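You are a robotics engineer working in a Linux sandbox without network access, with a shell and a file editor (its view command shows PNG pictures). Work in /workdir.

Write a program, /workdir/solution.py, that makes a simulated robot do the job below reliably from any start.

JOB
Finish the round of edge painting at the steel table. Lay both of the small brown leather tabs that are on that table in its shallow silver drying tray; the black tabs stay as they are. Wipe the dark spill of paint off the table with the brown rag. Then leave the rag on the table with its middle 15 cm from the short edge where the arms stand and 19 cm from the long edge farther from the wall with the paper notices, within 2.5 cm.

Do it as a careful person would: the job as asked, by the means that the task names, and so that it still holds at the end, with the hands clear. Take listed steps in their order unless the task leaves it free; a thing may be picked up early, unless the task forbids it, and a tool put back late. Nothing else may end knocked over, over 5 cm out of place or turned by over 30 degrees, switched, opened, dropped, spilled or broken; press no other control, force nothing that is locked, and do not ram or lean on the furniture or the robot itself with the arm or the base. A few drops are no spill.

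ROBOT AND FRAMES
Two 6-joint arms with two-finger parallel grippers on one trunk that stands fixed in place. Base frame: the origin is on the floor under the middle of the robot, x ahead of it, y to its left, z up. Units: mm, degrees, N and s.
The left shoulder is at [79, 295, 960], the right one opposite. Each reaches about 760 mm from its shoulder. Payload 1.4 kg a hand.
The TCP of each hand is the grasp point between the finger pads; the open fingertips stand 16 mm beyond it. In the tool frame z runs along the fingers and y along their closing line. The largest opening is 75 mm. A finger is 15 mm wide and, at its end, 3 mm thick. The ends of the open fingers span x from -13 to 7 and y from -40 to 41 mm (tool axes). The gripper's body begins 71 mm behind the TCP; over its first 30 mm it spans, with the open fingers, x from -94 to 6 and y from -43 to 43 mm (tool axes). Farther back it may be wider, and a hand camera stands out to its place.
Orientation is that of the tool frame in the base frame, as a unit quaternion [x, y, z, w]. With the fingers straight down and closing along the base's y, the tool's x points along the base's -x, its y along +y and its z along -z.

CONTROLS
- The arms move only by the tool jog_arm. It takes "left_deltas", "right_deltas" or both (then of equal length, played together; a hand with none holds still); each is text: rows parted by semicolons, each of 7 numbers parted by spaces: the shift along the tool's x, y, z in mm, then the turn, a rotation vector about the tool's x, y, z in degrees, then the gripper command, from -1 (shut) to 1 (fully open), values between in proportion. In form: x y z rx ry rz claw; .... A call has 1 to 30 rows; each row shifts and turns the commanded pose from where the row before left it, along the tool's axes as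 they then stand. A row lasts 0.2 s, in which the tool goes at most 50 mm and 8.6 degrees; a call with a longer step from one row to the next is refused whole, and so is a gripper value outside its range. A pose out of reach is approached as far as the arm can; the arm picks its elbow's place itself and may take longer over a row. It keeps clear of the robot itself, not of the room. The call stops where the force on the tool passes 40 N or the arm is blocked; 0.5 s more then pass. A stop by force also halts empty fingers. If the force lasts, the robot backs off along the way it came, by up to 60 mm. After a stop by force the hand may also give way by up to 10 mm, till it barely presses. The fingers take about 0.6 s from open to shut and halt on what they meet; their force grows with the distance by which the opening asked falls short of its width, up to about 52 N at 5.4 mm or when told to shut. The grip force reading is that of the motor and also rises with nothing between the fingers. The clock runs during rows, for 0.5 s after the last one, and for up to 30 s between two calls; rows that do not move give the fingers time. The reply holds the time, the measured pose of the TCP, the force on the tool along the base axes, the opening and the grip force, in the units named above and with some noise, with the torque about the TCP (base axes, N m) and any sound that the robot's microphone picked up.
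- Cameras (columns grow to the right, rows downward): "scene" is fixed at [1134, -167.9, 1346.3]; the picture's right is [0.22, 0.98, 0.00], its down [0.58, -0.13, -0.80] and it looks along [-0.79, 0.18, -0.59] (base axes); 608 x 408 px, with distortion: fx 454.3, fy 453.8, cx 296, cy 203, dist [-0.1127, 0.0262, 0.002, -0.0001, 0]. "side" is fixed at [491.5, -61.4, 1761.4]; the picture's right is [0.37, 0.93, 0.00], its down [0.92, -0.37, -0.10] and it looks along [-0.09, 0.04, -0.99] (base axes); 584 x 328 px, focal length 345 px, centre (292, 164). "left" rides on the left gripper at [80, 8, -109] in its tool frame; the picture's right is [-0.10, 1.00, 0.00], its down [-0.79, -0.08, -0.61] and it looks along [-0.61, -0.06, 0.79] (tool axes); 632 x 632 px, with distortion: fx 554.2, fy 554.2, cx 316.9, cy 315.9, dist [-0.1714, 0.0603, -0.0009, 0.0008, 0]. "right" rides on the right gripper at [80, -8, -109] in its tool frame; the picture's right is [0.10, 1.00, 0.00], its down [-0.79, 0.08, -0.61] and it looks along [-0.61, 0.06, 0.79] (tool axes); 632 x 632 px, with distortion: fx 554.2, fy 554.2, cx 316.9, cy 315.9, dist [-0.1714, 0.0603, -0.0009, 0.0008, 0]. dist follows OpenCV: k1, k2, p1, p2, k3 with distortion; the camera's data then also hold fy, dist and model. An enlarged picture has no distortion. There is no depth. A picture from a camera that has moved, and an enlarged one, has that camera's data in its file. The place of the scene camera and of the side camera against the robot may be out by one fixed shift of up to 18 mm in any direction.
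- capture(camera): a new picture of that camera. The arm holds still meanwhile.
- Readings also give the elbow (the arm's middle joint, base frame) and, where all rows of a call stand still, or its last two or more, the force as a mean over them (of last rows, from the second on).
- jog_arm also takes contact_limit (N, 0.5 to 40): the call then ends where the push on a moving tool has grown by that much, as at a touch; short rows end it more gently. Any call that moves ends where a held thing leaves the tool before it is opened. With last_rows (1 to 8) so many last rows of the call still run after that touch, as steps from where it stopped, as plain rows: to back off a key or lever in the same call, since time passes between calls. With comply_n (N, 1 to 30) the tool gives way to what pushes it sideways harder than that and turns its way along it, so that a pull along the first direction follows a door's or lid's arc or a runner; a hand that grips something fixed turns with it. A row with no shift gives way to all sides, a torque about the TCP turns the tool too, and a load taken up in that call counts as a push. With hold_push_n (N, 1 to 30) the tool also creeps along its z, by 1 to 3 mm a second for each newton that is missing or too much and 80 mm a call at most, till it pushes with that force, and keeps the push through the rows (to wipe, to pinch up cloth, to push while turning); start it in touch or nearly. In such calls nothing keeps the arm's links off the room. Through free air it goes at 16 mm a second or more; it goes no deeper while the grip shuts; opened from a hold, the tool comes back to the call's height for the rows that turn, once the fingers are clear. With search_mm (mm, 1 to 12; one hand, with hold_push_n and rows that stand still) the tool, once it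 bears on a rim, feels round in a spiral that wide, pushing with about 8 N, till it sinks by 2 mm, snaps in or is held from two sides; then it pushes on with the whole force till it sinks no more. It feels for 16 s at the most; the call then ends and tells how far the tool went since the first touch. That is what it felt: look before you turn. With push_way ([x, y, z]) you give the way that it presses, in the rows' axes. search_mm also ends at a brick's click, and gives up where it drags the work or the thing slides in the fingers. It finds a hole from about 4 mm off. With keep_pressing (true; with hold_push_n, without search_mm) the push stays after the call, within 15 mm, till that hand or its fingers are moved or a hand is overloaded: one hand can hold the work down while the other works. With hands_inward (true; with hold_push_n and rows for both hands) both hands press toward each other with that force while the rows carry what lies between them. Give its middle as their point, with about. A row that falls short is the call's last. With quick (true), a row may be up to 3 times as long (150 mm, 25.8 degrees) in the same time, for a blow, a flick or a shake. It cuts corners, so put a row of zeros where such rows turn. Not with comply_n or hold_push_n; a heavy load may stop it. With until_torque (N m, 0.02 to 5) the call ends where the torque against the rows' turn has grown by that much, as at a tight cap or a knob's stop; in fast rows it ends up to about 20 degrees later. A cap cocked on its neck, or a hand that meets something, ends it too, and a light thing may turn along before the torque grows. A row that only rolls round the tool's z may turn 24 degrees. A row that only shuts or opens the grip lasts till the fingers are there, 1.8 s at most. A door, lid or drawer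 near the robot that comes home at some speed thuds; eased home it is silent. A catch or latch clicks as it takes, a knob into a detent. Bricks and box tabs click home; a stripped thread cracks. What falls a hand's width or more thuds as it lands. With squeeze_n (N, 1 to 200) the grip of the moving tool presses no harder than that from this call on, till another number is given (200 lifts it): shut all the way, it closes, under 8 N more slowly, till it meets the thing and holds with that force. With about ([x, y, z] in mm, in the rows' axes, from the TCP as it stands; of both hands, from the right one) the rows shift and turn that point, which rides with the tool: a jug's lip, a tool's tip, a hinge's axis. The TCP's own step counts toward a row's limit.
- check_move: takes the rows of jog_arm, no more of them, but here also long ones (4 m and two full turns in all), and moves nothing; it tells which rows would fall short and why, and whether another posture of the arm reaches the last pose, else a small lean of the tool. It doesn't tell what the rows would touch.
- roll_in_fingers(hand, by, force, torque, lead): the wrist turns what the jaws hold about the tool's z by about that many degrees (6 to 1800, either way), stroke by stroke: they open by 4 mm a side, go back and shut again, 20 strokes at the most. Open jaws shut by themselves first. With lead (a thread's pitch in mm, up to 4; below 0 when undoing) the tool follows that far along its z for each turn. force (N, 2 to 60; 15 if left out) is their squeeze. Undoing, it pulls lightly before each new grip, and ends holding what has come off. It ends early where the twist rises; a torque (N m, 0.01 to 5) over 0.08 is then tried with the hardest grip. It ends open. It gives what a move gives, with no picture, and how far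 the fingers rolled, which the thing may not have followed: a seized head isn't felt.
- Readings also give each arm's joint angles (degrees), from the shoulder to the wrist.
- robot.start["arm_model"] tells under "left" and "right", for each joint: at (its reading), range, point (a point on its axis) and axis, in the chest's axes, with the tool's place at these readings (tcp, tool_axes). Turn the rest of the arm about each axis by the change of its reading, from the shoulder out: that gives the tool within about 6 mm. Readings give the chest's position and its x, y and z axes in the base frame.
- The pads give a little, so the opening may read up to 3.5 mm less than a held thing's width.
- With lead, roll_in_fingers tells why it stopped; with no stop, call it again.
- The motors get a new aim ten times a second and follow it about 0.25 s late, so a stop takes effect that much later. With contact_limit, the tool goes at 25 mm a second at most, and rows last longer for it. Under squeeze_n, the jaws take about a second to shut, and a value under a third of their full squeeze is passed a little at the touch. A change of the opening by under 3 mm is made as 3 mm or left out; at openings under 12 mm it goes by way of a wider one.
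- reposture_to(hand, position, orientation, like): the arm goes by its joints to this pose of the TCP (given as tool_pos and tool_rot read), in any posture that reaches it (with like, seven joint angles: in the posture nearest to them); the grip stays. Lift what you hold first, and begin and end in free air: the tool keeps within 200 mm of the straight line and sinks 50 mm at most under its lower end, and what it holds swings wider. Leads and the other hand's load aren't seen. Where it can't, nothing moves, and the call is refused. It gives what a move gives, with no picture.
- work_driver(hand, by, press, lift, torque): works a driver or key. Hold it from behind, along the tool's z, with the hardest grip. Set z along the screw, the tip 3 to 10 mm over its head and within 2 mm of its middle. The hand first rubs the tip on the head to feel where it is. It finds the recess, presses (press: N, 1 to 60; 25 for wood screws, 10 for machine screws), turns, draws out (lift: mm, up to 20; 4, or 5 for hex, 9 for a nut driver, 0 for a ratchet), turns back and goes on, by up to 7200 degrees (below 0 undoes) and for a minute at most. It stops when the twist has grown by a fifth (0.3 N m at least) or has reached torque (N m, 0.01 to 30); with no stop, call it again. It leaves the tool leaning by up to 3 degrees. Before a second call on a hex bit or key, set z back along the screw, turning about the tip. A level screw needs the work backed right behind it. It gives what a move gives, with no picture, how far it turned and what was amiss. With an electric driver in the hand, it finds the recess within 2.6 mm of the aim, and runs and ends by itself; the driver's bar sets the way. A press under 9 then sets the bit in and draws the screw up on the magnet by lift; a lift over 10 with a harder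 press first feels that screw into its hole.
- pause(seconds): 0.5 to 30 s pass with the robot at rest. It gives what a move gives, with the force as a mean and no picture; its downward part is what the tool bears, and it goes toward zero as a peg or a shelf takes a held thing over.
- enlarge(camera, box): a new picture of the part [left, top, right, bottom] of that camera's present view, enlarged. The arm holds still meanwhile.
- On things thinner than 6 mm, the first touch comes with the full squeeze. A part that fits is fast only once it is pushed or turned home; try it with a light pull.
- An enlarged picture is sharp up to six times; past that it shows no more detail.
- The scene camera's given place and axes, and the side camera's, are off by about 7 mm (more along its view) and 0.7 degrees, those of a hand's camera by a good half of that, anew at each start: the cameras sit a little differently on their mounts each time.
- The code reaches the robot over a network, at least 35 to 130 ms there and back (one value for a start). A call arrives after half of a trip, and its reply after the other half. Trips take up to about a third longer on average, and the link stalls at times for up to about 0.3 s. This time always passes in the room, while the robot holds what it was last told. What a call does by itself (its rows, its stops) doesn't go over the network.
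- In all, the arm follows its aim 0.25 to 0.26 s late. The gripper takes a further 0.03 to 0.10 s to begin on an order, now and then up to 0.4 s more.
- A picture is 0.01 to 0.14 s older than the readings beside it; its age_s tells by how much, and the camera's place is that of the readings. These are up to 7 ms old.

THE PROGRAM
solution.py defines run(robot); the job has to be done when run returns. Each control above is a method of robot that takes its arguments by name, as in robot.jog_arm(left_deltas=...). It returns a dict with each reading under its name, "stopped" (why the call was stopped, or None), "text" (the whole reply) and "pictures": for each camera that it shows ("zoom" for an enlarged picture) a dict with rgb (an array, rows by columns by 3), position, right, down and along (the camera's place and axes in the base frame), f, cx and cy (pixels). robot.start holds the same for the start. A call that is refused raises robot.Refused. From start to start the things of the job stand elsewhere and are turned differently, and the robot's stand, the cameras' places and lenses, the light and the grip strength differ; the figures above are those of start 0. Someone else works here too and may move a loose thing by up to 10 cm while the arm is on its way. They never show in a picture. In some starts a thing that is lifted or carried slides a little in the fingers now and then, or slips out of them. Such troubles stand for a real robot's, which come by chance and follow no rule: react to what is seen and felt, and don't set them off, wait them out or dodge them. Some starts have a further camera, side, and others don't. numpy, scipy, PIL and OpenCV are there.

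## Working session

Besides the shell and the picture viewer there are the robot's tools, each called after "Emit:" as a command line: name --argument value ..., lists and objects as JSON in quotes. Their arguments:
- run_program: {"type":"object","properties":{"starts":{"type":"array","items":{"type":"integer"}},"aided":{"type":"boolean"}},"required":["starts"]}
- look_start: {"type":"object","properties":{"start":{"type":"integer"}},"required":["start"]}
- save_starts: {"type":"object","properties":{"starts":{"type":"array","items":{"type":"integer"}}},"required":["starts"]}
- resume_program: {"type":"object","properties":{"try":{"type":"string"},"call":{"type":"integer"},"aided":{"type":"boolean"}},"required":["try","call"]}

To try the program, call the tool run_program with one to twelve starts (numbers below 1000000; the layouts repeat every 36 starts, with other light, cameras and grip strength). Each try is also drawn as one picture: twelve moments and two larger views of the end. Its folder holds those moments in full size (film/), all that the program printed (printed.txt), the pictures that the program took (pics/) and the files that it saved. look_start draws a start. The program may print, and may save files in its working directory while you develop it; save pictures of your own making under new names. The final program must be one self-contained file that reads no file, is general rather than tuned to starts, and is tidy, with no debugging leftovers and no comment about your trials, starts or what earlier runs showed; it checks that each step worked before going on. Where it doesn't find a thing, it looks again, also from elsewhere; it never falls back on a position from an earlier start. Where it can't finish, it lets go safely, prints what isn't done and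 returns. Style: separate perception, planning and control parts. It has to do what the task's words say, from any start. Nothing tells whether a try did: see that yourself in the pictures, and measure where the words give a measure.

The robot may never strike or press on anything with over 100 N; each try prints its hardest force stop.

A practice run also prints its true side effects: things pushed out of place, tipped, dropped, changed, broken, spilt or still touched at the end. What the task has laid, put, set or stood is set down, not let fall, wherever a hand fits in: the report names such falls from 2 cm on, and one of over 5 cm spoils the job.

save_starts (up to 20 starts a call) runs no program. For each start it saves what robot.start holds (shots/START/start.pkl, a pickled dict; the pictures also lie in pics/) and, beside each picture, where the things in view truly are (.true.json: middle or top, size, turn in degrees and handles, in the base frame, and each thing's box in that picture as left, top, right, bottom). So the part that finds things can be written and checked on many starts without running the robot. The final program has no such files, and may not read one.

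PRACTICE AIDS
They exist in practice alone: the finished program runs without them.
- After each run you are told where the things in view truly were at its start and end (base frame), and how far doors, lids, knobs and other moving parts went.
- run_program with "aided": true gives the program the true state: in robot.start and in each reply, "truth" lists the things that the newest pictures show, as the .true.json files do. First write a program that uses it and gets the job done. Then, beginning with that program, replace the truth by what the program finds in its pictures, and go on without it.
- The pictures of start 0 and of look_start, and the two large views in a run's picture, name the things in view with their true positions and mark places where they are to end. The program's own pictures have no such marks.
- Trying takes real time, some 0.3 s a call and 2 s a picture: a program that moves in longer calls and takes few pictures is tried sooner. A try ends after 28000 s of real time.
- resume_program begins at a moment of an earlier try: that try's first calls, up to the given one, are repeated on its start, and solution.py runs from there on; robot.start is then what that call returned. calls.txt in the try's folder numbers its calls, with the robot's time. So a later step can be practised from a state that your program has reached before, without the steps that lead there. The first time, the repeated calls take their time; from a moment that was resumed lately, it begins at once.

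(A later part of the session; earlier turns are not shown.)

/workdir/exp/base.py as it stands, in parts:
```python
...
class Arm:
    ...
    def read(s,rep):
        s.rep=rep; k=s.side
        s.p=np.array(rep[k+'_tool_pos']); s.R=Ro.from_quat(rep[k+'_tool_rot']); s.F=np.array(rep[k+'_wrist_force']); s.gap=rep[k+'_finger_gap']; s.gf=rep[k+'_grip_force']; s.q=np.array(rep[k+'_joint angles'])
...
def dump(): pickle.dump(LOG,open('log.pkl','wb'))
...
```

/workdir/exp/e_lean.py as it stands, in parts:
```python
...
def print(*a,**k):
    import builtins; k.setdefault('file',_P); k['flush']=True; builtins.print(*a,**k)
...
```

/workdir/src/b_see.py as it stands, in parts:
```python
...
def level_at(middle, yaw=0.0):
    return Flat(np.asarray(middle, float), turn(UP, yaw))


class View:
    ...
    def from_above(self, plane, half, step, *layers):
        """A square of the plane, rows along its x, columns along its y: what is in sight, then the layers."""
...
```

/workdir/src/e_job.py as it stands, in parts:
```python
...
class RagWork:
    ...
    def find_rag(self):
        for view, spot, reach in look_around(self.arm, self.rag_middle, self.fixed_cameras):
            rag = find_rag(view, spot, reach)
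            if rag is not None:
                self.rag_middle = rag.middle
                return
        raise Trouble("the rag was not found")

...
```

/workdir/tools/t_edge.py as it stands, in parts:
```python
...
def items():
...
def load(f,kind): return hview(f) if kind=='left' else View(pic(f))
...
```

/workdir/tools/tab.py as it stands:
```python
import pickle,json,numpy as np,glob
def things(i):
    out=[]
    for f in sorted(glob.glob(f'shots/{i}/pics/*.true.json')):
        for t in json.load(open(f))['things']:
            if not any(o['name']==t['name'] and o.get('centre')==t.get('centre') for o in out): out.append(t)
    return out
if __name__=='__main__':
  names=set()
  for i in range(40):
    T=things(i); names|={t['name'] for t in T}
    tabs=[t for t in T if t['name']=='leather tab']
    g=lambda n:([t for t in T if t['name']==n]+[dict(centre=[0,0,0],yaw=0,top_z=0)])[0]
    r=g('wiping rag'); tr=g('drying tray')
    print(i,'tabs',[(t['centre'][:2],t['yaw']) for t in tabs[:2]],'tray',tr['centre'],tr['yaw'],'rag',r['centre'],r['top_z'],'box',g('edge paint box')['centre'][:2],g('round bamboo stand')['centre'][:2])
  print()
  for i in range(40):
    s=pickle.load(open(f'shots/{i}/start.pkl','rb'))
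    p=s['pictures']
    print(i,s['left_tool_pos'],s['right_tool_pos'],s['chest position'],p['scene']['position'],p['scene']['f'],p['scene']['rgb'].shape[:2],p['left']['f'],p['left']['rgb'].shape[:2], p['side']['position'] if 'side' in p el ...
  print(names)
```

```bash
cd /workdir; cat src/c_plan.py; cat src/d_arm.py
```

```text
# ------------------------------------------------------------------ planning

FINGERS_DOWN = Rotation.from_quat([0, 1, 0, 0])
LEANS = (0, 6, 12, 18, 24, 30, 36)


def hand_rot(yaw, lean=0.0, toward=None):
    """Fingers down and turned by yaw; their tips swung out by lean, toward that bearing or else straight ahead."""
    return turn(heading((yaw if toward is None else toward) + 90), -lean) * turn(UP, yaw) * FINGERS_DOWN


def poses_on(spot, tool_point, yaw, toward=None, leans=LEANS):
    """Poses that put a point of the tool frame on a spot, the most upright first."""
    rots = [hand_rot(yaw, lean, toward) for lean in leans]
    return [(spot - rot.apply(tool_point), rot) for rot in rots]


def in_sight_at(distance):
    """The point of the tool frame that the hand's camera sees at that distance, well clear of the fingers."""
    return HAND_CAMERA + distance * np.array([-0.36, 0.0, 0.93])


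def search_spots(near, shoulder):
    """Spots for a hand to look at: the likeliest, then all of its side of the work area, outward from there."""
    grid = [WORK_AREA + [x, y, 0] for x in (-140, 0, 140) for y in range(-420, 421, 140)]
    grid = [spot for spot in grid if apart(spot, shoulder) < 720]
    return [np.array([near[0], near[1], TABLE_Z])] + sorted(grid, key=lambda spot: apart(spot, near))


def pinch_axes(tab, yaw):
    """Axes for a hand that is turned by yaw against a tab: y along the closing line, z as upright as that allows."""
    y = tab.axes.apply(heading(yaw + 90))
    x = heading(bearing(y) - 90)
    return Rotation.from_matrix(np.array([x, y, np.cross(x, y)]).T)


def box_room(box, pose, gap, sight=False):
    """How far the paint box is from the hand at a pose, and, with sight, from its camera's view of the fingertips."""
    pos, rot = pose
    bodies = hand_bodies(gap) + [HAND_CAMERA + [[x, y, z] for x in (-20, 20) for y in (-30, 30) for z in (-20, 20)]]
    if sight:
        bodies.append(np.array([HAND_CAMERA, FINGERTIP + [10, -8, 0], FINGERTIP + [10, 8, 0]]))
    shares = np.linspace(0, 1, 9)[:, None, None, None]
    chords = [(shares * body + (1 - shares) * body[:, None]).reshape(-1, 3) for body in bodies]
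    points = pos + rot.apply(np.vstack(chords))
    low = points[points[:, 2] < TABLE_Z + BOX_HEIGHT + 8]
    return box.distance(low).min() if box is not None and len(low) else np.inf


@dataclass
class Pinch:
    """A way to take a tab at its middle."""
    yaw: float          # of the hand against the tab
    spot: np.ndarray    # of the middle between the fingertips, in the tab's axes
    gap: float
    width: float        # of the tab between the fingers
    merit: float
    lean: float = 0.0

    def way_down(self, tab):
        return pinch_axes(tab, self.yaw).apply(-UP)

    def slant(self, tab):
        """The angle between the ends of the fingers and the tab's face."""
        x, _, z = pinch_axes(tab, self.yaw).inv().apply(tab.normal)
        return self.lean + np.degrees(np.arctan2(x, z))

    def pose(self, tab, height):
        """The tool's pose with the fingertips this high over the tab's face. Aslant, their lower corners take it."""
        rot = pinch_axes(tab, self.yaw) * hand_rot(0, self.lean)
        corner = FINGERTIP + [np.clip(self.slant(tab) / 4, -8, 3), 0, 0]
        return tab.to_base(self.spot) - height * self.way_down(tab) - rot.apply(corner), rot

    def is_over(self, tab, pos):
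        along, across, _ = pinch_axes(tab, self.yaw).inv().apply(pos - self.pose(tab, 0)[0])
        return abs(along) < 1.8 and abs(across) < 1.1


def finger_room(clearance, start, out, along):
    """The best distance of one open finger from the tab's side, and the margin that it has there."""
    best = (-np.inf, 0.0)
    for distance in np.arange(2.0, 4.1, 0.5):
        swept = np.array([start + out * d + along * s
                          for d in np.arange(1.0, distance + 3.6, 0.5) for s in np.linspace(-5.5, 5.5, 12)])
        best = max(best, (min(distance, 3.0, clearance.least(swept)) - 0.05 * abs(distance - 3.0), distance))
    return best


def plan_pinch(tab, yaw, clearance):
    """The upright pinch with the most room for the fingers, with the hand turned by yaw against the tab."""
    by_sides = yaw % 180 == 0
    width = TAB_SIZE[1] if by_sides else TAB_SIZE[0]
    along, out = heading(yaw)[:2], heading(yaw + 90)[:2]
    (room_a, a), (room_b, b) = (finger_room(clearance, way * width / 2, way, along) for way in (out, -out))
    return Pinch(yaw, out * (a - b) / 2, width + a + b, width, min(room_a, room_b) - (0 if by_sides else 1.5))


def plan_pinches(tab, clearance, box, arm_bearing, failed):
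    """Ways to take the tab that keep off the paint box, the best first; those like the failed ones come later."""
    pinches = []
    for yaw in (0, 90, 180, 270):
        closing = tab.axes.apply(heading(yaw + 90))
        twist = abs((bearing(closing) - 90 - arm_bearing + 180) % 360 - 180)
        roll = np.degrees(np.arcsin(abs(closing[2])))
        if twist > 116 or roll > 35:
            continue
        upright = plan_pinch(tab, yaw, clearance)
        for lean in range(-18, 31, 6):
            pinch = replace(upright, lean=lean)
            pos, rot = pinch.pose(tab, -3)
            room = box_room(box, (pos, rot), pinch.gap, sight=True)
            likeness = sum(max(1 - (rot.inv() * other).magnitude(), 0) for other in failed)
            pinch.merit -= 0.001 * (3 * twist + 4 * roll ** 2 + lean ** 2 + 2 * min(abs(pinch.slant(tab)), 30) ** 2)
            pinch.merit -= 0.3 * max(8 - room, 0) + 2.5 * likeness
            if room > 0:
                pinches.append(pinch)
    return sorted(pinches, key=lambda pinch: -pinch.merit)


def stroke_over(tab):
    """A line for the shut fingertips that pushes the top of a steeply standing tab the way it leans."""
    top = max(tab.to_base(outline_points(*TAB_FACE, 60)[0]), key=lambda point: point[2])
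    way = -heading(bearing(tab.normal))
    return top - 4 * UP - 14 * way, top - 4 * UP + 12 * way


def free_spots_in(tray, laid, shoulder):
    """Spots on the tray's floor, away from the tabs that lie there: one on its middle line, then a nearer one."""
    def best(offsets):
        spots = [tray.to_base([x, y, 2 - TRAY_SIZE[2]]) for x, y in offsets]
        return max(spots, key=lambda spot: min([60] + [apart(spot, tray.to_base(tab)) for tab in laid])
                   - 0.2 * apart(spot, shoulder))

    return [best((x, 0) for x in range(-35, 36, 10)), best((x, y) for x in (-50, -10) for y in (-25, 25))]


def carry_path(start, end, box, haste):
    """Poses from one to the other at the same height: straight, but round the paint box. With haste, turning early."""
    (pos, rot), (end_pos, end_rot) = start, end
    swing = (rot.inv() * end_rot).as_rotvec(degrees=True)
    tip, end_tip = pos + rot.apply(FINGERTIP), end_pos + end_rot.apply(FINGERTIP)
    count = int(apart(tip, end_tip) / 30) + 1
    path = []
    for share in np.arange(1, count) / count:
        place = (1 - share) * tip * [1, 1, 0] + share * end_tip * [1, 1, 0] + end_tip * UP
        while box is not None and box.distance(place) < 55:
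            place += 2 * heading(bearing(place - box.middle))
        turned = rot * turn(swing, min(haste * share, 1))
        path.append((place - turned.apply(FINGERTIP), turned))
    return path + [end]


def wipe_strokes(spill):
    """Places for the rag's middle: to and fro over the spill, in lanes side by side, to end beyond it."""
    lanes = (0, 0, -14, -14, 14, 14) * 2
    return [spill.middle + [lane, 60 * (-1) ** k, 0] for k, lane in enumerate(lanes)] + [spill.middle + [0, 115, 0]]


def shift_to_place(measures):
    """The shift that brings the rag to its place, from several cameras' measures, the surest first; or None."""
    shift = np.zeros(3)
    for way, wanted in RAG_PLACE.items():
        distances = np.array([measure[way] for measure in measures if way in measure])
        if not len(distances):
            return None
        agree = np.abs(distances - distances[:, None]) < 25
        shift += heading(way) * (distances[agree[agree.sum(axis=1).argmax()]].mean() - wanted)
    return shift


# ------------------------------------------------------------------- control

class Camera:
    """A fixed camera. Its offset is a correction of its given place."""

    def __init__(self, robot, name):
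        self.robot, self.name = robot, name
        self.offset = np.zeros(3)

    def _view(self, picture, cast=None):
        return View(picture, self.offset, cast)

    def look(self):
        return self._view(self.robot.capture(camera=self.name)["pictures"][self.name])

    def look_closer(self, view, point, radius):
        reply = self.robot.enlarge(camera=self.name, box=view.box_round(point, radius))
        return self._view(reply["pictures"]["zoom"], view.cast)


class HandCamera(Camera):
    """A camera that rides on a hand. Its offset is in the tool's axes."""

    def __init__(self, arm):
        super().__init__(arm.robot, arm.side)
        self.arm = arm
        self.calibrated = False

    def _view(self, picture, cast=None):
        arm = self.arm
        righted = {axis: arm.hidden_tilt.apply(picture[axis]) for axis in ("right", "down", "along")}
        righted["position"] = arm.pos + arm.hidden_tilt.apply(picture["position"] - arm.pos)
        bodies = [arm.pos + arm.rot.apply(body) for body in hand_bodies(arm.gap)]
        return View({**picture, **righted}, arm.rot.apply(self.offset), cast, bodies)

    def calibrate(self):
        """Find the offset from the fingertips, where they stand out from what is behind them."""
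        if not self.calibrated:
            offset = measure_camera_offset(self.look(), self.arm.pos, self.arm.rot, self.arm.gap)
            if offset is not None:
                self.offset, self.calibrated = offset, True


class Arm:
    """One arm with its hand and camera. Keeps track of the commanded pose (the aim) beside the measured one."""

    def __init__(self, robot, side):
        self.robot, self.side = robot, side
        self.shoulder = np.array(robot.start["arm_model"][side]["point"][0]) + robot.start["chest position"]
        self.hidden_tilt = Rotation.identity()      # turns the hand as it is read into the hand as it is
        self.levelled = False
        self._read(robot.start)
        self.aim_pos, self.aim_rot, self.aim_gap = self.pos, self.rot, FULL_GAP
        self.pushing = False
        self.camera = HandCamera(self)

    def _read(self, reply):
        self.pos = np.array(reply[f"{self.side}_tool_pos"], float)
        self.rot = self.hidden_tilt * Rotation.from_quat(reply[f"{self.side}_tool_rot"])
        self.gap = reply[f"{self.side}_finger_gap"]
        self.joints = list(reply[f"{self.side}_joint angles"])

    @property
    def tip(self):
        return self.pos + self.rot.apply(FINGERTIP)

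    @property
    def holding(self):
        return self.aim_gap == 0 and self.gap > 0.2

    def bearing_to(self, place):
        return bearing(place - self.shoulder)

    def level_by(self, normal):
        """Learn the hand's hidden tilt from the normal that its camera tells for a level thing."""
        self.hidden_tilt, self.levelled = Rotation.align_vectors([UP], [normal])[0], True
        self.rot, self.aim_rot = self.hidden_tilt * self.rot, self.hidden_tilt * self.aim_rot

    def _rows(self, poses, step, swing_step=8.0):
        """Rows that lead the aim straight through the poses."""
        rows, (pos, rot) = [], (self.aim_pos, self.aim_rot)
        for next_pos, next_rot in poses:
            shift, swing = next_pos - pos, (rot.inv() * next_rot).as_rotvec(degrees=True)
            count = int(max(np.linalg.norm(shift) / step, np.linalg.norm(swing) / swing_step)) + 1
            as_read = [self.hidden_tilt.inv() * rot * turn(swing, k / count) for k in range(count)]
            rows += [[*axes.inv().apply(shift / count), *(swing / count)] for axes in as_read]
            pos, rot = next_pos, next_rot
        return rows

    def _deltas(self, rows):
        claw = 2 * self.aim_gap / FULL_GAP - 1
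        return {f"{self.side}_deltas": "; ".join(" ".join(f"{v:.3f}" for v in (*row, claw)) for row in rows)}

    def _jog(self, rows, **options):
        for first in range(0, len(rows), 30):
            reply = self.robot.jog_arm(**self._deltas(rows[first:first + 30]), **options)
            self._read(reply)
            if reply["stopped"]:
                self.aim_pos, self.aim_rot = self.pos, self.rot
                raise Trouble(f"the {self.side} arm was {reply['stopped']}")

    def can_follow(self, *poses):
        """Whether the arm reaches the poses, with some reach to spare."""
        farther = [(pos + 12 * heading(self.bearing_to(pos)), rot) for pos, rot in poses]
        return "every row is in reach" in self.robot.check_move(**self._deltas(self._rows(farther, 120, 30)))["text"]

    def follow(self, *poses, step=35.0, gap=None, **options):
        """Move through the poses in straight lines."""
        if gap is not None:
            self.aim_gap = gap
        self._jog(self._rows(poses, step) + [[0] * 6], **options)
        self.aim_pos, self.aim_rot = poses[-1]

    def carry(self, *poses, **options):
        """Move a held thing through the poses; tell whether that went without a stop."""
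        try:
            self.follow(*poses, **options)
        except Trouble:
            self.hold()
            return False
        return True

    def shift(self, by, step=35.0, **options):
        self.follow((self.aim_pos + by, self.aim_rot), step=step, **options)

    def set_gap(self, gap, **options):
        self.aim_gap = gap
        self._jog([[0] * 6] * 6, **options)
        if gap:
            self.aim_gap = min(self.gap, FULL_GAP)

    def grip(self, force):
        """Shut the fingers with that force, and again where that was cut short because a thing shifted in them."""
        try:
            self.set_gap(0, squeeze_n=force)
        except Trouble:
            self.set_gap(0, squeeze_n=force)

    def hold(self):
        """Grip firmly, but a thin thing just so that it still shows in the gap; tell whether a thing is held."""
        if self.gap > 5:
            self.grip(FULL_SQUEEZE)
        if self.gap <= 5:
            self.grip(8)
        return self.holding

    def rise(self):
        """Go up clear of the things on the table, drawing in a little, as the reach shrinks with height."""
        if self.aim_pos[2] < TABLE_Z + 50:
            self.shift(UP * (TABLE_Z + 55 - self.aim_pos[2]), step=12.0)
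        if self.aim_pos[2] < CLEAR_Z:
            self.shift((UP - 0.25 * heading(self.bearing_to(self.pos))) * (CLEAR_Z + 5 - self.aim_pos[2]))

    def travel(self, choices, gap=FULL_GAP):
        """Go, over the things on the table, to the first of these poses that is in reach; tell whether one was."""
        self.rise()
        for pos, rot in choices:
            route = [(pos + UP * max(CLEAR_Z - pos[2], 0), rot), (pos, rot)]
            if self.can_follow(*route):
                self.follow(*route, gap=gap)
                return True
        return False

    def point_camera(self, spot, distance, yaw=None, gap=FULL_GAP):
        """Bring the hand's camera to that distance from a spot; tell whether it got there."""
        toward = self.bearing_to(spot)
        return self.travel(poses_on(spot, in_sight_at(distance), toward if yaw is None else yaw, toward), gap)

    def park(self):
        """Let go, and go up and aside, out of the other arm's and the cameras' way."""
        self.let_go()
        place = self.shoulder + [190, 120 * np.sign(self.shoulder[1]), 50]
        self.follow((place, hand_rot(0)), gap=FULL_GAP)

    def sink_to(self, pos, way=-UP, step=3.0, press=8.0, within=np.inf):
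        """Go down a line to a place in small steps, each of which steers back onto the line.

        Tells whether something held the hand up, so that it fell behind its aim by a further `press`.
        """
        free = (self.aim_pos - self.pos) @ way
        for _ in range(int((pos - self.pos) @ way / step) + 14):
            ahead = (pos - self.pos) @ way
            aside = pos - self.pos - ahead * way
            if ahead < 0.5 and np.linalg.norm(aside) < within:
                break
            self.shift(0.8 * aside + way * np.clip(ahead + 0.5, 0.3, step), step=3.5)
            if (self.aim_pos - self.pos) @ way > free + press:
                return True
        return False

    def touch_down(self):
        if not self.sink_to(self.pos + UP * (TABLE_Z - 12 - self.tip[2]), step=5.0):
            raise Trouble(f"the {self.side} hand felt nothing under it")

    def push_down(self, force):
        """Begin to bear on what the fingers touch; the robot then sets the height of the aim by itself."""
        self.pushing = True
        self.set_gap(self.aim_gap, hold_push_n=force)

    def let_go(self):
        """Open the hand, setting down first what it holds, and rise."""
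        if self.pushing:
            self.shift(8 * UP, step=2.0)
            self.set_gap(60)
            self.shift(70 * UP, step=12.0)
            self.aim_pos, self.pushing = self.pos, False
            as_read = (self.hidden_tilt.inv() * self.aim_rot).as_quat()
            self._read(self.robot.reposture_to(hand=self.side, position=self.pos.tolist(),
                                               orientation=as_read.tolist(), like=self.joints))
        elif self.aim_gap == 0:
            self.set_down()
        self.rise()

    def set_down(self):
        """Lower what the fingers hold and open them. Fingers that seem empty open where they are, before any rise."""
        for attempt in range(3):
            try:
                if self.hold() if attempt else self.holding:
                    self.lower_held()
                break
            except Trouble:
                continue
        on_edge = self.holding and self.gap <= 5
        beside = self.pos + UP * max(TABLE_Z + 9 - self.tip[2], 0)
        self.set_gap(max(self.gap, 15) + 10 if self.holding else 12)
        if on_edge:     # stroke it over with one finger, so that it lies flat
            way = heading(bearing(self.aim_rot.apply([0, 1, 0])))
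            self.follow((beside, self.aim_rot), step=6.0)
            self.sink_to(beside + 24 * way, way, step=4.0, press=12.0)

    def lower_held(self):
        """Go down till the held thing touches, easing the grip just before."""
        self.shift(-UP * (self.aim_pos[2] - self.pos[2] + 12), step=4.0)
        touching = self.sink_to(self.pos + UP * (TABLE_Z + 15 - self.tip[2]), step=4.0)
        self.grip(2)
        if not touching:
            self.sink_to(self.pos + UP * (TABLE_Z - 6 - self.tip[2]), step=2.5, press=6.0)
```

```bash
cd /workdir; cat src/e_job.py
```

```text
def look_around(arm, near, fixed_cameras=()):
    """Ever new views of the table: (view, where to search it, how far round there)."""
    for camera in fixed_cameras:
        yield camera.look(), WORK_AREA, WORK_RADIUS
    for spot in search_spots(near, arm.shoulder):
        if arm.point_camera(spot, 330):
            yield arm.camera.look(), spot, 170.0


class TabWork:
    """Lays the brown tabs in the tray."""
    COUNT = 2
    CARRY_HEIGHT = 38.0     # of the fingertips over the table
    FIRST_SQUEEZE = 4.0     # N; a harder first touch may flick the tab away

    def __init__(self, arm, fixed_cameras):
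        self.arm, self.fixed_cameras = arm, fixed_cameras
        self.tray = self.box = None
        self.surveyed = False
        self.likely_place = WORK_AREA - [140, 0, 0]
        self.pinches_tried = []     # (the tab's place, the hand's orientation)

    def run(self):
        vain_searches = 0
        for _ in range(14):
            try:
                self.arm.let_go()
                laid = self.tabs_in_tray()
                if len(laid) >= self.COUNT:
                    return
                self.calibrate_camera()
                view, tab = self.find_loose_tab()
                self.survey()
                self.pick_up(view, tab)
                self.lay_in_tray(laid)
            except Trouble as trouble:
                print(f"Tabs: {trouble}.")
                vain_searches += isinstance(trouble, NotFound)
                if vain_searches == 3:
                    break
        raise Trouble("not both brown tabs are in the tray")

    def tray_hints(self):
        """Places where the tray may be: where it was last, then where any camera makes it out."""
        if self.tray is not None:
            yield self.tray.middle
        for view, spot, reach in look_around(self.arm, WORK_AREA, self.fixed_cameras):
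            self.box = find_box(view) or self.box
            tray = find_tray(view, spot, reach)
            if tray is not None:
                yield tray.middle

    def tabs_in_tray(self):
        """Look at the tray anew, from above; tell the brown tabs in it, in its own axes."""
        for hint in self.tray_hints():
            if self.arm.point_camera(hint - [35, 0, 0], 310):
                view = self.arm.camera.look()
                tray = find_tray(view, hint, 70)
                if tray is not None:
                    self.tray = tray
                    return [tray.to_own(patch.middle) for patch in brown_patches(view) if lies_in(tray, patch.middle)]
        raise NotFound("the tray was not found")

    def calibrate_camera(self):
        """Set the hand's camera by the fingertips, over the tray, against whose plain floor they stand out."""
        arm = self.arm
        toward = arm.bearing_to(self.tray.middle)
        for back, gap in ((45, 45), (60, 35), (30, 55)):
            poses = poses_on(self.tray.middle - back * heading(toward) + 50 * UP, FINGERTIP, toward, leans=LEANS[3:])
            if not arm.camera.calibrated and arm.travel(poses, gap):
                arm.camera.calibrate()

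    def survey(self):
        """With the hand's camera set, set the fixed cameras by the tray, and look at the paint box, to keep off it."""
        arm = self.arm
        if not self.surveyed:
            self.surveyed = True
            self.tabs_in_tray()
            arm.point_camera(self.likely_place, 330)
            for camera in self.fixed_cameras:
                seen = find_tray(camera.look(), self.tray.middle, 45)
                if seen is not None:
                    camera.offset += self.tray.middle - seen.middle
        if self.box is not None and arm.point_camera(self.box.middle + BOX_HEIGHT * UP, 300):
            self.box = find_box(arm.camera.look()) or self.box

    def see_tab(self, guess, reach, same_slope=False):
        """The hand's view, and the tab within reach of the guess, or None."""
        camera = self.arm.camera
        view = camera.look()
        patch = nearest_patch(view, guess.middle, reach)
        if patch is None:
            return view, None
        return view, fit_tab(camera.look_closer(view, patch.middle, 24), Flat(patch.middle, guess.axes), same_slope)

    def see_again(self, tab, same_slope):
        view, seen = self.see_tab(tab, 15, same_slope)
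        if seen is None:
            raise Trouble("the tab is not to be seen where it was")
        return view, seen

    def find_loose_tab(self):
        """A brown tab outside the tray, with a near view of it."""
        for view, spot, _ in look_around(self.arm, self.likely_place):
            patches = [patch for patch in brown_patches(view) if not lies_in(self.tray, patch.middle)]
            for patch in sorted(patches, key=lambda patch: apart(patch.middle, spot)):
                for swing in (0, 45, -45):
                    if self.arm.point_camera(patch.middle, 225, self.arm.bearing_to(patch.middle) + swing):
                        near_view, tab = self.see_tab(patch, 45)
                        if tab is not None and not self.arm.levelled and tab.normal[2] > np.cos(np.radians(9)):
                            self.arm.level_by(tab.normal)
                            near_view, tab = self.see_tab(tab, 25)
                        if tab is not None and not lies_in(self.tray, tab.middle):
                            self.likely_place = tab.middle
                            return near_view, tab
        raise NotFound("no further brown tab was found")

    def choose_pinch(self, view, tab):
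        arm = self.arm
        failed = [rot for place, rot in self.pinches_tried if apart(place, tab.middle) < 10]
        for pinch in plan_pinches(tab, Clearance(view, tab), self.box, arm.bearing_to(tab.middle), failed):
            if arm.can_follow(*(pinch.pose(tab, height) for height in (85, 45, 0))):
                self.pinches_tried.append((tab.middle, pinch.pose(tab, 0)[1]))
                return pinch
        if tab.normal[2] < np.cos(np.radians(30)):
            self.lay_flatter(tab)
            raise Trouble("a brown tab stood too steeply to be taken")
        raise Trouble("a brown tab lies where the hand does not get at it")

    def lay_flatter(self, tab):
        arm = self.arm
        start, end = stroke_over(tab)
        poses = poses_on(start + 25 * UP, FINGERTIP, arm.bearing_to(start))
        if arm.travel([pose for pose in poses if box_room(self.box, pose, 40) > 0], gap=0):
            if not arm.sink_to(arm.pos + start - arm.tip, press=6.0, within=1.5):
                arm.shift(end - start, step=4.0)

    def reach_round(self, tab, pinch):
        """Steer the open fingers down on both sides of the tab by sight, till they touch what it lies on."""
        arm = self.arm
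        arm.follow(pinch.pose(tab, 85), pinch.pose(tab, 45), gap=pinch.width + 15)
        view, tab = self.see_again(tab, same_slope=False)
        pinch = replace(plan_pinch(tab, pinch.yaw, Clearance(view, tab)), lean=pinch.lean)
        down = pinch.way_down(tab)
        arm.set_gap(pinch.gap)
        arm.follow(pinch.pose(tab, 28), step=6.0)
        for height in (11, 8, 6, 5):
            if arm.sink_to(pinch.pose(tab, height)[0], down, step=4.0, press=12.0, within=0.7):
                raise Trouble("something is in the way over the tab")
            _, tab = self.see_again(tab, same_slope=True)
            if pinch.is_over(tab, arm.pos):
                break
        else:
            raise Trouble("the fingers did not get over the tab")
        arm.sink_to(pinch.pose(tab, -4.5)[0], down, step=1.5, press=6.5)
        if (arm.pos - pinch.pose(tab, 0)[0]) @ down < 1.0:
            raise Trouble("the fingers did not get down beside the tab")
        return down

    def pick_up(self, view, tab):
        arm = self.arm
        pinch = self.choose_pinch(view, tab)
        down = self.reach_round(tab, pinch)
        arm.grip(self.FIRST_SQUEEZE)
        on_edge = arm.holding and arm.gap < 2.5
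        if not on_edge and abs(arm.gap - pinch.width + 0.8) > 1.6:
            if arm.holding:
                arm.set_gap(arm.gap + 4)
            raise Trouble("the fingers missed the tab")
        if arm.hold():
            arm.carry((arm.pos - down * (TABLE_Z + self.CARRY_HEIGHT + 6 - arm.tip[2]), arm.aim_rot), step=8.0)
        if not arm.holding or not is_brown_at(arm.camera.look(), arm.pos + arm.rot.apply(FINGERTIP - 2 * UP)):
            raise Trouble("the tab did not come up with the hand")

    def lay_in_tray(self, laid):
        """Carry the tab over the tray, see that the tray is still there, and set the tab down."""
        arm = self.arm
        for _ in range(5):
            tray = self.tray
            arrived = self.carry_over(free_spots_in(tray, laid, arm.shoulder))
            self.likely_place = arm.tip
            if not arm.holding:
                raise Trouble("the tab slipped out of the fingers")
            found = (find_tray(camera.look(), tray.middle, 130) for camera in self.fixed_cameras)
            self.tray = next(filter(None, found), tray)
            if arrived and apart(self.tray.middle, tray.middle) < 15:
                break
        arm.let_go()

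    def carry_over(self, spots):
        """Carry the tab, low, to over the first of the spots that is in reach; tell whether it got there."""
        arm = self.arm
        for spot in spots:
            for pos, rot in poses_on(spot, FINGERTIP, arm.bearing_to(spot)):
                if box_room(self.box, (pos, rot), arm.gap + 20) < 8:
                    continue
                end = pos + UP * (TABLE_Z + self.CARRY_HEIGHT - spot[2]), rot
                for haste in (2, 8, 1):
                    path = carry_path((arm.aim_pos, arm.aim_rot), end, self.box, haste)
                    if arm.can_follow(*path):
                        return arm.carry(*path)
        raise Trouble("the tray is out of reach")


class RagWork:
    """Wipes up the spill, and leaves the rag at its place."""
    PUSH = 8.0      # N
    TRAIL = 6.0     # how far the dragged rag stays behind the aim

    def __init__(self, arm, fixed_cameras):
        self.arm, self.fixed_cameras = arm, fixed_cameras
        self.rag_middle = WORK_AREA

    def find_rag(self):
        for view, spot, reach in look_around(self.arm, self.rag_middle, self.fixed_cameras):
            rag = find_rag(view, spot, reach)
            if rag is not None:
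                self.rag_middle = rag.middle
                return
        raise Trouble("the rag was not found")

    def views_of(self, place):
        """Views of a place from both sides, since the lamps' glare on the steel may hide paint."""
        for side in (65, -65):
            if self.arm.point_camera(place + [0, side, 0], 300, yaw=0):
                yield self.arm.camera.look()

    def find_spill(self):
        """The spill, made out from two places; or None."""
        arm = self.arm
        beside_rag = self.rag_middle + 100 * heading(bearing(arm.shoulder * [0, 1, 0]))
        for view, spot, reach in look_around(arm, beside_rag):
            arm.camera.calibrate()
            hint = find_spill(view, spot, reach)
            if hint is None or hint.evidence < 0.6:
                continue
            for view in self.views_of(hint.middle):
                spill = find_spill(view, hint.middle, 40)
                if spill is not None and spill.evidence > 0.88:
                    return spill
        return None

    def take_rag(self):
        """Pinch the rag at its middle, and bear on it."""
        arm = self.arm
        for _ in range(3):
            expected = self.rag_middle
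            if not arm.point_camera(expected - [15, 0, 0], 350, yaw=0):
                raise Trouble("the rag is out of reach")
            rag = find_rag(arm.camera.look(), expected, 150)
            if rag is None:
                self.find_rag()
                continue
            self.rag_middle = rag.middle
            if apart(rag.middle, expected) < 25:
                break
        else:
            raise Trouble("the rag is not to be seen where it was")
        if not arm.travel(poses_on(rag.middle + 45 * UP, FINGERTIP, 0, arm.bearing_to(rag.middle), LEANS[:4]), 60):
            raise Trouble("the rag is out of reach")
        rag = find_rag(arm.camera.look(), self.rag_middle, 100)
        if rag is None or rag.depth_at(arm.tip) < 15:
            raise Trouble("the rag is no longer under the hand")
        arm.shift(-20 * UP, step=6.0)
        arm.touch_down()
        arm.push_down(self.PUSH)
        arm.set_gap(0, hold_push_n=self.PUSH, squeeze_n=FULL_SQUEEZE)
        arm.set_gap(0, hold_push_n=self.PUSH)
        if not arm.holding:
            raise Trouble("the fingers got no hold of the rag")

    def drag_to(self, place):
        """Slide the rag over the table, bearing on it, till its middle is at that place."""
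        arm = self.arm
        by = (place - self.rag_middle) * [1, 1, 0]
        if not arm.can_follow((arm.aim_pos + by, arm.aim_rot)):
            raise Trouble("the rag's way leads out of reach")
        self.rag_middle = self.rag_middle + by
        arm.shift(by, step=15.0, hold_push_n=self.PUSH)
        if not arm.holding:
            raise Trouble("the rag slipped out of the fingers")

    def is_clean(self, spill):
        stains = [stain_left(view, spill) for view in self.views_of(spill.middle)]
        return max((stain for stain in stains if stain is not None), default=1.0) < 0.016

    def wipe(self):
        self.find_rag()
        spill = self.find_spill()
        if spill is None:
            raise Trouble("the spill was not found, so it is not wiped up")
        for _ in range(5):
            try:
                self.arm.let_go()
                self.take_rag()
                for place in wipe_strokes(spill):
                    self.drag_to(place)
                self.arm.let_go()
                if self.is_clean(spill):
                    return
            except Trouble as trouble:
                print(f"Wiping: {trouble}.")
        raise Trouble("the spill may not be wiped up fully")

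    def measure_rag(self):
        """The shift that the rag still needs. The arm ends parked."""
        arm = self.arm
        measures = []
        for distance in (400, 460):
            if arm.point_camera(self.rag_middle + [-70, 35, 0], distance, yaw=0):
                measures = [rag_to_edges(arm.camera.look(), self.rag_middle)]
                if shift_to_place(measures) is not None:
                    break
        arm.park()
        measures += [rag_to_edges(camera.look(), self.rag_middle) for camera in self.fixed_cameras]
        shift = shift_to_place(measures)
        if shift is None:
            self.find_rag()
            raise Trouble("the rag's distances from the table's edges could not be measured")
        return shift

    def leave_rag(self):
        for _ in range(7):
            try:
                self.arm.let_go()
                shift = self.measure_rag()
                if np.linalg.norm(shift) < 11:
                    return
                self.take_rag()
                self.drag_to(self.rag_middle + shift + self.TRAIL * heading(bearing(shift)))
            except Trouble as trouble:
                print(f"Placing the rag: {trouble}.")
        raise Trouble("the rag may not lie at its place")


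def run(robot):
    left, right = Arm(robot, "left"), Arm(robot, "right")
    fixed_cameras = [Camera(robot, name) for name in ("scene", "side") if name in robot.start["pictures"]]
    tabs, rag = TabWork(right, fixed_cameras), RagWork(left, fixed_cameras)
    not_done = []
    for step in (left.park, tabs.run, right.park, rag.wipe, rag.leave_rag, left.park):
        try:
            step()
        except (Trouble, robot.Refused) as trouble:
            not_done.append(str(trouble))
    print("Not done: " + "; ".join(not_done) + "." if not_done else "Done.")
```

```bash
cd /workdir; cat tools/t_edge.py; cat tools/lib.py; cat exp/dev.py; cat tools/ends.py; cat tools/wiped.py
```

```text
exec(open('tools/lib.py').read())
import re
from multiprocessing import Pool
def items():
    out=[]
    for run in sorted(os.listdir('runs')):
        k=int(run[:3]); s=int(run.split('start')[1])
        if k not in (27,30,31,36,37,49) and k<51: continue
        if not os.path.exists(f'runs/{run}/pics/000_scene.png'): continue
        off=tabletop(s%36)
        lefts=pics(run,'left')
        first=[num(f) for f in lefts if num(f)>0]
        if not first: continue
        for f in lefts:
            p=pic(f)
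            if num(f)>0 and p['position'][2]>1105: out.append((f,'left',off))
        for kind in('scene','side'):
            for f in pics(run,kind):
                if num(f)>first[0]: out.append((f,kind,off))
    return out
def load(f,kind): return hview(f) if kind=='left' else View(pic(f))
def one(a):
    f,kind,off=a; v=load(f,kind)
    rag=find_rag(v,np.array([440,320,750])+off,200)
    if rag is None: return f,kind,None
    e={w:find_table_edge(v,rag.middle,w) for w in (180,90)}
    ex=None if e[180] is None else rag.middle[0]-e[180]-(300+off[0])
    ey=None if e[90] is None else rag.middle[1]+e[90]-(460+off[1])
    return f,kind,(rag.whole,ex,ey,rag.middle[:2]-off[:2])
if __name__=='__main__':
    cv2.setNumThreads(1)
    res=Pool(8).map(one,items())
    for kind in('left','scene','side'):
        r=[x for x in res if x[1]==kind]; ok=[x for x in r if x[2] is not None]
        print(kind,len(r),'rag found',len(ok),'whole',sum(x[2][0] for x in ok),'no x',sum(x[2][1] is None for x in ok),'no y',sum(x[2][2] is None for x in ok))
        for x in ok:
            if max(abs(x[2][1] or 0),abs(x[2][2] or 0))>42: print('   gross',x[0],x[2])
import sys,glob,json,pickle,os; sys.path.insert(0,'/workdir/tools')
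from mont import mont
exec(''.join(open(f).read() for f in sorted(glob.glob('/workdir/src/*.py'))))
np.set_printoptions(precision=2,suppress=True,linewidth=200)
def pic(f):
    j=json.load(open(f[:-4]+'.json')); j['rgb']=cv2.imread(f)[...,::-1].copy(); return j
def bgr(v): return np.uint8(np.clip(v.rgb[...,::-1],0,255)).copy()
def start(i): return pickle.load(open(f'/workdir/shots/{i}/start.pkl','rb'))
from tab import things

_s0=start(0)
def _mount(side):
    p=_s0['pictures'][side]; R=Rotation.from_quat(_s0[side+'_tool_rot']); C=Rotation.from_matrix(np.array([p['right'],p['down'],p['along']]).T)
    return R.inv().apply(np.array(p['position'])-_s0[side+'_tool_pos']),R.inv()*C
def hand_pose(p,side):
    t,M=_mount(side); R=Rotation.from_matrix(np.array([p['right'],p['down'],p['along']]).T)*M.inv()
    return np.array(p['position'])-R.apply(t),R
def hview(f,gap=75,off=(0,0,0)):
    side='left' if 'left' in os.path.basename(f) else 'right'; p=pic(f); pos,R=hand_pose(p,side)
    return View(p,R.apply(off),None,[pos+R.apply(b) for b in hand_bodies(gap)])
def num(f): return int(os.path.basename(f).split('_')[0])
def pics(run,kind): return sorted(glob.glob(f'runs/{run}/pics/*_{kind}.png'),key=num)
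def tabletop(i):
    t=[t for t in things(i) if t['name']=='drying tray'][0]; return np.array(t['centre'])-[600,-245,758]


# ---- development wrapper (not part of the final program)
import pickle as _pk, time as _time
np.set_printoptions(precision=1,suppress=True,linewidth=200)
_LOG=open('trace.txt','w'); _ST={'t':0,'n':0,'truth':[]}
def T(*a):
    print(f"[{_ST['n']:3d} {_ST['t']:6.1f}]",*a,file=_LOG,flush=True)
def tr(name): return [t for t in _ST['truth'] if t['name']==name]
class Spy:
    def __init__(s,r): s._r=r; s.start=r.start; s.Refused=r.Refused
    def __getattr__(s,k):
        f=getattr(s._r,k)
        def g(**kw):
            rep=f(**kw); _ST['n']+=1
            if 't' in rep: _ST['t']=rep['t']
            if rep.get('truth'): _ST['truth']=rep['truth']
            if k=='check_move' and 'every row is in reach' not in rep['text']: pass
            if rep.get('stopped'): T('   STOP',rep['stopped'][:70],rep['right_tool_pos'],[l for l in rep['text'].split(chr(10)) if 'sound' in l or 'hear' in l])
            elif k=='jog_arm' and ('thud' in rep['text'] or 'sound' in rep['text'] or 'short' in rep['text']): T('   NOTE',rep['text'][:600])
            return rep
        return g
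def _fmt(x):
    if isinstance(x,Flat): n=x.normal; return f"Flat({x.middle} yaw {bearing(x.axes.apply([1,0,0])):.0f} tilt {np.degrees(n[:2])})"
    if isinstance(x,Rag): return f"Rag({x.middle} {x.area:.0f} {x.whole})"
    if isinstance(x,Spill): return f"Spill({x.middle} ev {x.evidence:.2f})"
    if isinstance(x,Pinch): return f"Pinch(yaw {x.yaw} spot {x.spot} gap {x.gap} m {x.merit:.1f} lean {x.lean})"
    if isinstance(x,(list,tuple)): return '['+', '.join(_fmt(v) for v in x[:3])+']'
    if isinstance(x,float): return f"{x:.3f}"
    if isinstance(x,View): return 'view'
    return str(x)
def _wrap(name):
    f=globals()[name]
    def g(*a,**k):
        r=f(*a,**k); T(name,'->',_fmt(r)); return r
    globals()[name]=g
for _n in 'find_tray fit_tab find_rag find_spill stain_left rag_to_edges measure_camera_offset shift_to_place is_brown_at'.split(): _wrap(_n)
def _wrapm(cls,name,show):
    f=getattr(cls,name)
    def g(self,*a,**k):
        try: r=f(self,*a,**k)
        except Trouble as e: T(name,'TROUBLE',e); raise
        T(name,show(self,r,*a)); return r
    setattr(cls,name,g)
_st=lambda a:f"tip {a.tip} lag {a.pos-a.aim_pos} gap {a.gap} lean {np.degrees(np.arccos(min(1,-a.rot.apply(UP)[2]))):.0f}"
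for _n in 'sink_to set_gap let_go travel'.split(): _wrapm(Arm,_n,lambda s,r,*a:f"{r} {s.side} {_st(s)}")
_wrapm(Pinch,'is_over',lambda s,r,tab,pos:f"{r} {pinch_axes(tab,s.yaw).inv().apply(pos-s.pose(tab,0)[0])} {_fmt(s)}")
_wrapm(TabWork,'tabs_in_tray',lambda s,r:f"{r} box {None if s.box is None else (s.box.middle,int(s.box.area))}")
_wrapm(TabWork,'survey',lambda s,r:f"{None if s.box is None else (s.box.middle,int(s.box.area))}")
_wrapm(TabWork,'choose_pinch',lambda s,r,*a:_fmt(r))
for _n in('reach_round','pick_up','carry_over'): _wrapm(TabWork,_n,lambda s,r,*a:_st(s.arm))
for _n in('take_rag','drag_to'): _wrapm(RagWork,_n,lambda s,r,*a:_st(s.arm)+f" rag {s.rag_middle}")
_run=run
def run(robot):
    _run(Spy(robot)); print('t',_ST['t'],'calls',_ST['n'])
import sys,glob,cv2,numpy as np
fs=[sorted(glob.glob(r+'/film/*.png'))[-1] for p in sys.argv[1:] for r in sorted(glob.glob('runs/'+p+'_*'))]
ims=[]
for f in fs:
    im=cv2.imread(f); h,w=im.shape[:2]; im=im[int(h*.38):,int(w*.12):int(w*.95)]; im=cv2.resize(im,(400,200),interpolation=cv2.INTER_AREA)
    cv2.putText(im,f.split('/')[1],(3,14),0,0.5,(0,255,255),1); ims.append(im)
while len(ims)%4: ims.append(ims[0]*0)
cv2.imwrite('view/ends.png',np.vstack([np.hstack(ims[i:i+4]) for i in range(0,len(ims),4)]))
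exec(open('tools/lib.py').read())
import re
cols=[]
for pre in sys.argv[1:]:
  for r in sorted(glob.glob(f'runs/{pre}_*')):
    n=int(r.split('start')[1])%36; c=np.array([446,250,750.])+tabletop(n)
    fs=pics(r[5:],'left')[1:]
    gaps=[k for k in range(1,len(fs)) if num(fs[k])-num(fs[k-1])>35]
    k=gaps[0]; col=[]
    for f in(fs[1],fs[k],fs[k+1]):
        v=hview(f); _,g=v.from_above(level_at(c),66,1.0,v.rgb); col.append(np.uint8(np.clip(g[::-1,::-1,::-1],0,255)).copy())
    cv2.putText(col[0],r[5:].replace('_start',' '),(2,12),0,0.45,(0,0,255),1); cols.append(np.vstack(col))
while len(cols)%12: cols.append(cols[0]*0)
cv2.imwrite('view/wiped.png',np.vstack([np.hstack(cols[i:i+12]) for i in range(0,len(cols),12)]))
```

```bash
cd /workdir; ls runs | tail -30; ls runs/049_start1021 runs/049_start1021/pics | head -150; cat runs/049_start1021/printed.txt
```

```text
037_start323
037_start35
037_start360
037_start397
037_start434
037_start471
038_start397
039_start397
040_start397
041_start397
042_start397
043_start397
044_start397
045_start397
046_start31
047_start19
048_start21
049_start1012
049_start1013
049_start1014
049_start1015
049_start1016
049_start1017
049_start1018
049_start1019
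049_start1020
049_start1021
049_start1022
049_start1023
050_start1013
runs/049_start1021:
calls.txt
film
film.png
pics
printed.txt
solution.py
trace.txt

runs/049_start1021/pics:
000_left.json
000_left.png
000_right.json
000_right.png
000_scene.json
000_scene.png
000_side.json
000_side.png
002_scene.json
002_scene.png
007_right.json
007_right.png
010_right.json
010_right.png
015_right.json
015_right.png
018_right.json
018_right.png
019_zoom.json
019_zoom.png
020_right.json
020_right.png
021_zoom.json
021_zoom.png
026_right.json
026_right.png
029_scene.json
029_scene.png
030_side.json
030_side.png
033_right.json
033_right.png
037_right.json
037_right.png
038_zoom.json
038_zoom.png
048_right.json
048_right.png
049_zoom.json
049_zoom.png
071_right.json
071_right.png
075_scene.json
075_scene.png
076_side.json
076_side.png
100_right.json
100_right.png
103_right.json
103_right.png
106_right.json
106_right.png
110_right.json
110_right.png
114_right.json
114_right.png
117_right.json
117_right.png
118_zoom.json
118_zoom.png
122_right.json
122_right.png
125_right.json
125_right.png
126_zoom.json
126_zoom.png
137_right.json
137_right.png
138_zoom.json
138_zoom.png
163_right.json
163_right.png
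167_right.json
167_right.png
170_right.json
170_right.png
171_zoom.json
171_zoom.png
174_right.json
174_right.png
178_right.json
178_right.png
179_zoom.json
179_zoom.png
189_right.json
189_right.png
190_zoom.json
190_zoom.png
209_right.json
209_right.png
218_scene.json
218_scene.png
219_side.json
219_side.png
240_right.json
240_right.png
242_scene.json
242_scene.png
245_left.json
245_left.png
246_left.json
246_left.png
249_left.json
249_left.png
252_left.json
252_left.png
255_left.json
255_left.png
307_left.json
307_left.png
310_left.json
310_left.png
313_left.json
313_left.png
322_scene.json
322_scene.png
323_side.json
323_side.png
326_left.json
326_left.png
329_left.json
329_left.png
367_scene.json
367_scene.png
368_side.json
368_side.png
Tabs: the fingers missed the tab.
Done.
t 325.2 calls 334
```

```bash
cd /workdir; cat > tools/t_edge2.py <<'EOF'
exec(open('tools/t_edge.py').read().split("def one(a)")[0])
def profile(view, rag, way):
    inside=rag.middle
    step, half = 1.5, 480.0
    plane = level_at([inside[0], inside[1], TABLE_Z], way)
    in_sight, logs = view.from_above(plane, half, step, np.log(cv2.GaussianBlur(view.grey, (0, 0), 0.8) + 20))
    across, along = (np.abs(slope) for slope in np.gradient(cv2.GaussianBlur(logs, (0, 0), sigmaX=5.0, sigmaY=0.8)))
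    crest = (across >= np.roll(across, 1, 0)) & (across > np.roll(across, -1, 0))
    res={}
    for thr in (0.012,0.008,0.005):
        out, side = (np.argwhere(in_sight & crest & (across > thr + 5 * along)) * step - half).T
        ahead = (out > 0) & (np.abs(side) < 260)
        out, side = out[ahead], side[ahead]
        slants = np.radians(np.arange(-7, 7.1, 0.25))
        votes = np.array([np.histogram(out * np.cos(a) + side * np.sin(a), np.arange(0, half, step))[0] for a in slants])
        length = cv2.blur(np.float32(votes), (2, 1)) * 2 * step
        res[thr]=length.max(axis=0)
    return res
def one(a):
    f,kind,off=a; v=load(f,kind)
    rag=find_rag(v,np.array([440,320,750])+off,200)
    if rag is None: return None
    true={180:rag.middle[0]-(300+off[0]),90:460+off[1]-rag.middle[1]}
    return f,kind,rag.whole,true,{w:profile(v,rag,w) for w in (180,90)}
if __name__=='__main__':
    cv2.setNumThreads(1)
    res=[r for r in Pool(8).map(one,items()) if r]
    pickle.dump(res,open('/tmp/edge_prof.pkl','wb'))
EOF
time python3 tools/t_edge2.py
cat > /tmp/an.py <<'EOF'
import pickle,numpy as np
np.set_printoptions(precision=0,suppress=True,linewidth=200)
res=pickle.load(open('/tmp/edge_prof.pkl','rb'))
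for kind in('left','scene','side'):
  for w in(180,90):
    for thr in (0.012,0.008,0.005):
        T=[];F=[]
        for f,k,whole,true,pr in res:
            if k!=kind: continue
            p=pr[w][thr]; d=np.arange(len(p))*1.5
            T.append(p[np.abs(d-true[w])<35].max()); 
            m=d<true[w]-40
            F.append(p[m].max() if m.any() else 0)
        T=np.sort(T);F=np.sort(F)
        print(kind,w,thr,len(T),'true lowest',T[:8],'median',np.median(T),'false highest',F[-6:])
EOF
python3 /tmp/an.py
```

```text
left 180 0.012 117 true lowest [122. 154. 170. 184. 186. 189. 255. 267.] median 297.0 false highest [ 80.  81.  87. 110. 153. 154.]
left 180 0.008 117 true lowest [122. 170. 184. 190. 194. 210. 255. 267.] median 297.0 false highest [ 81.  81.  88. 110. 153. 154.]
left 180 0.005 117 true lowest [122. 170. 184. 214. 218. 232. 255. 267.] median 298.5 false highest [ 90.  90.  92. 110. 153. 154.]
left 90 0.012 117 true lowest [177. 178. 178. 180. 180. 180. 184. 189.] median 226.5 false highest [156. 159. 159. 164. 166. 177.]
left 90 0.008 117 true lowest [178. 178. 178. 180. 180. 182. 186. 189.] median 226.5 false highest [164. 164. 166. 166. 168. 177.]
left 90 0.005 117 true lowest [178. 178. 178. 180. 182. 182. 186. 189.] median 226.5 false highest [165. 166. 170. 172. 177. 180.]
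scene 180 0.012 112 true lowest [ 74.  82. 100. 111. 120. 142. 152. 156.] median 308.25 false highest [81. 82. 84. 84. 87. 92.]
scene 180 0.008 112 true lowest [ 87.  92. 111. 111. 142. 146. 162. 180.] median 315.75 false highest [81. 84. 84. 87. 92. 92.]
scene 180 0.005 112 true lowest [ 94.  94. 111. 128. 142. 165. 176. 196.] median 321.75 false highest [82. 84. 84. 87. 92. 94.]
scene 90 0.012 112 true lowest [12. 18. 45. 45. 62. 64. 72. 76.] median 354.75 false highest [150. 152. 156. 158. 384. 399.]
scene 90 0.008 112 true lowest [14. 21. 45. 56. 62. 64. 72. 76.] median 357.75 false highest [152. 153. 158. 158. 386. 399.]
scene 90 0.005 112 true lowest [15. 22. 51. 62. 64. 68. 72. 76.] median 360.0 false highest [158. 162. 162. 177. 386. 399.]
side 180 0.012 112 true lowest [177. 190. 195. 202. 207. 212. 213. 216.] median 322.5 false highest [ 86.  86.  87.  88. 102. 123.]
side 180 0.008 112 true lowest [195. 196. 200. 213. 216. 220. 222. 224.] median 329.25 false highest [ 88.  90.  90.  90. 105. 123.]
side 180 0.005 112 true lowest [200. 202. 210. 216. 222. 222. 225. 228.] median 335.25 false highest [ 88.  90.  92.  94. 106. 132.]
side 90 0.012 112 true lowest [0. 0. 0. 0. 0. 0. 0. 0.] median 366.0 false highest [136. 140. 141. 142. 148. 186.]
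side 90 0.008 112 true lowest [ 0.  0.  0.  0.  0.  0.  0. 10.] median 367.5 false highest [142. 144. 146. 147. 150. 186.]
side 90 0.005 112 true lowest [ 0.  0.  0.  0.  2.  4.  6. 24.] median 367.5 false highest [150. 154. 158. 162. 171. 189.]
real	0m37.823s
user	0m51.978s
sys	0m9.538s
```

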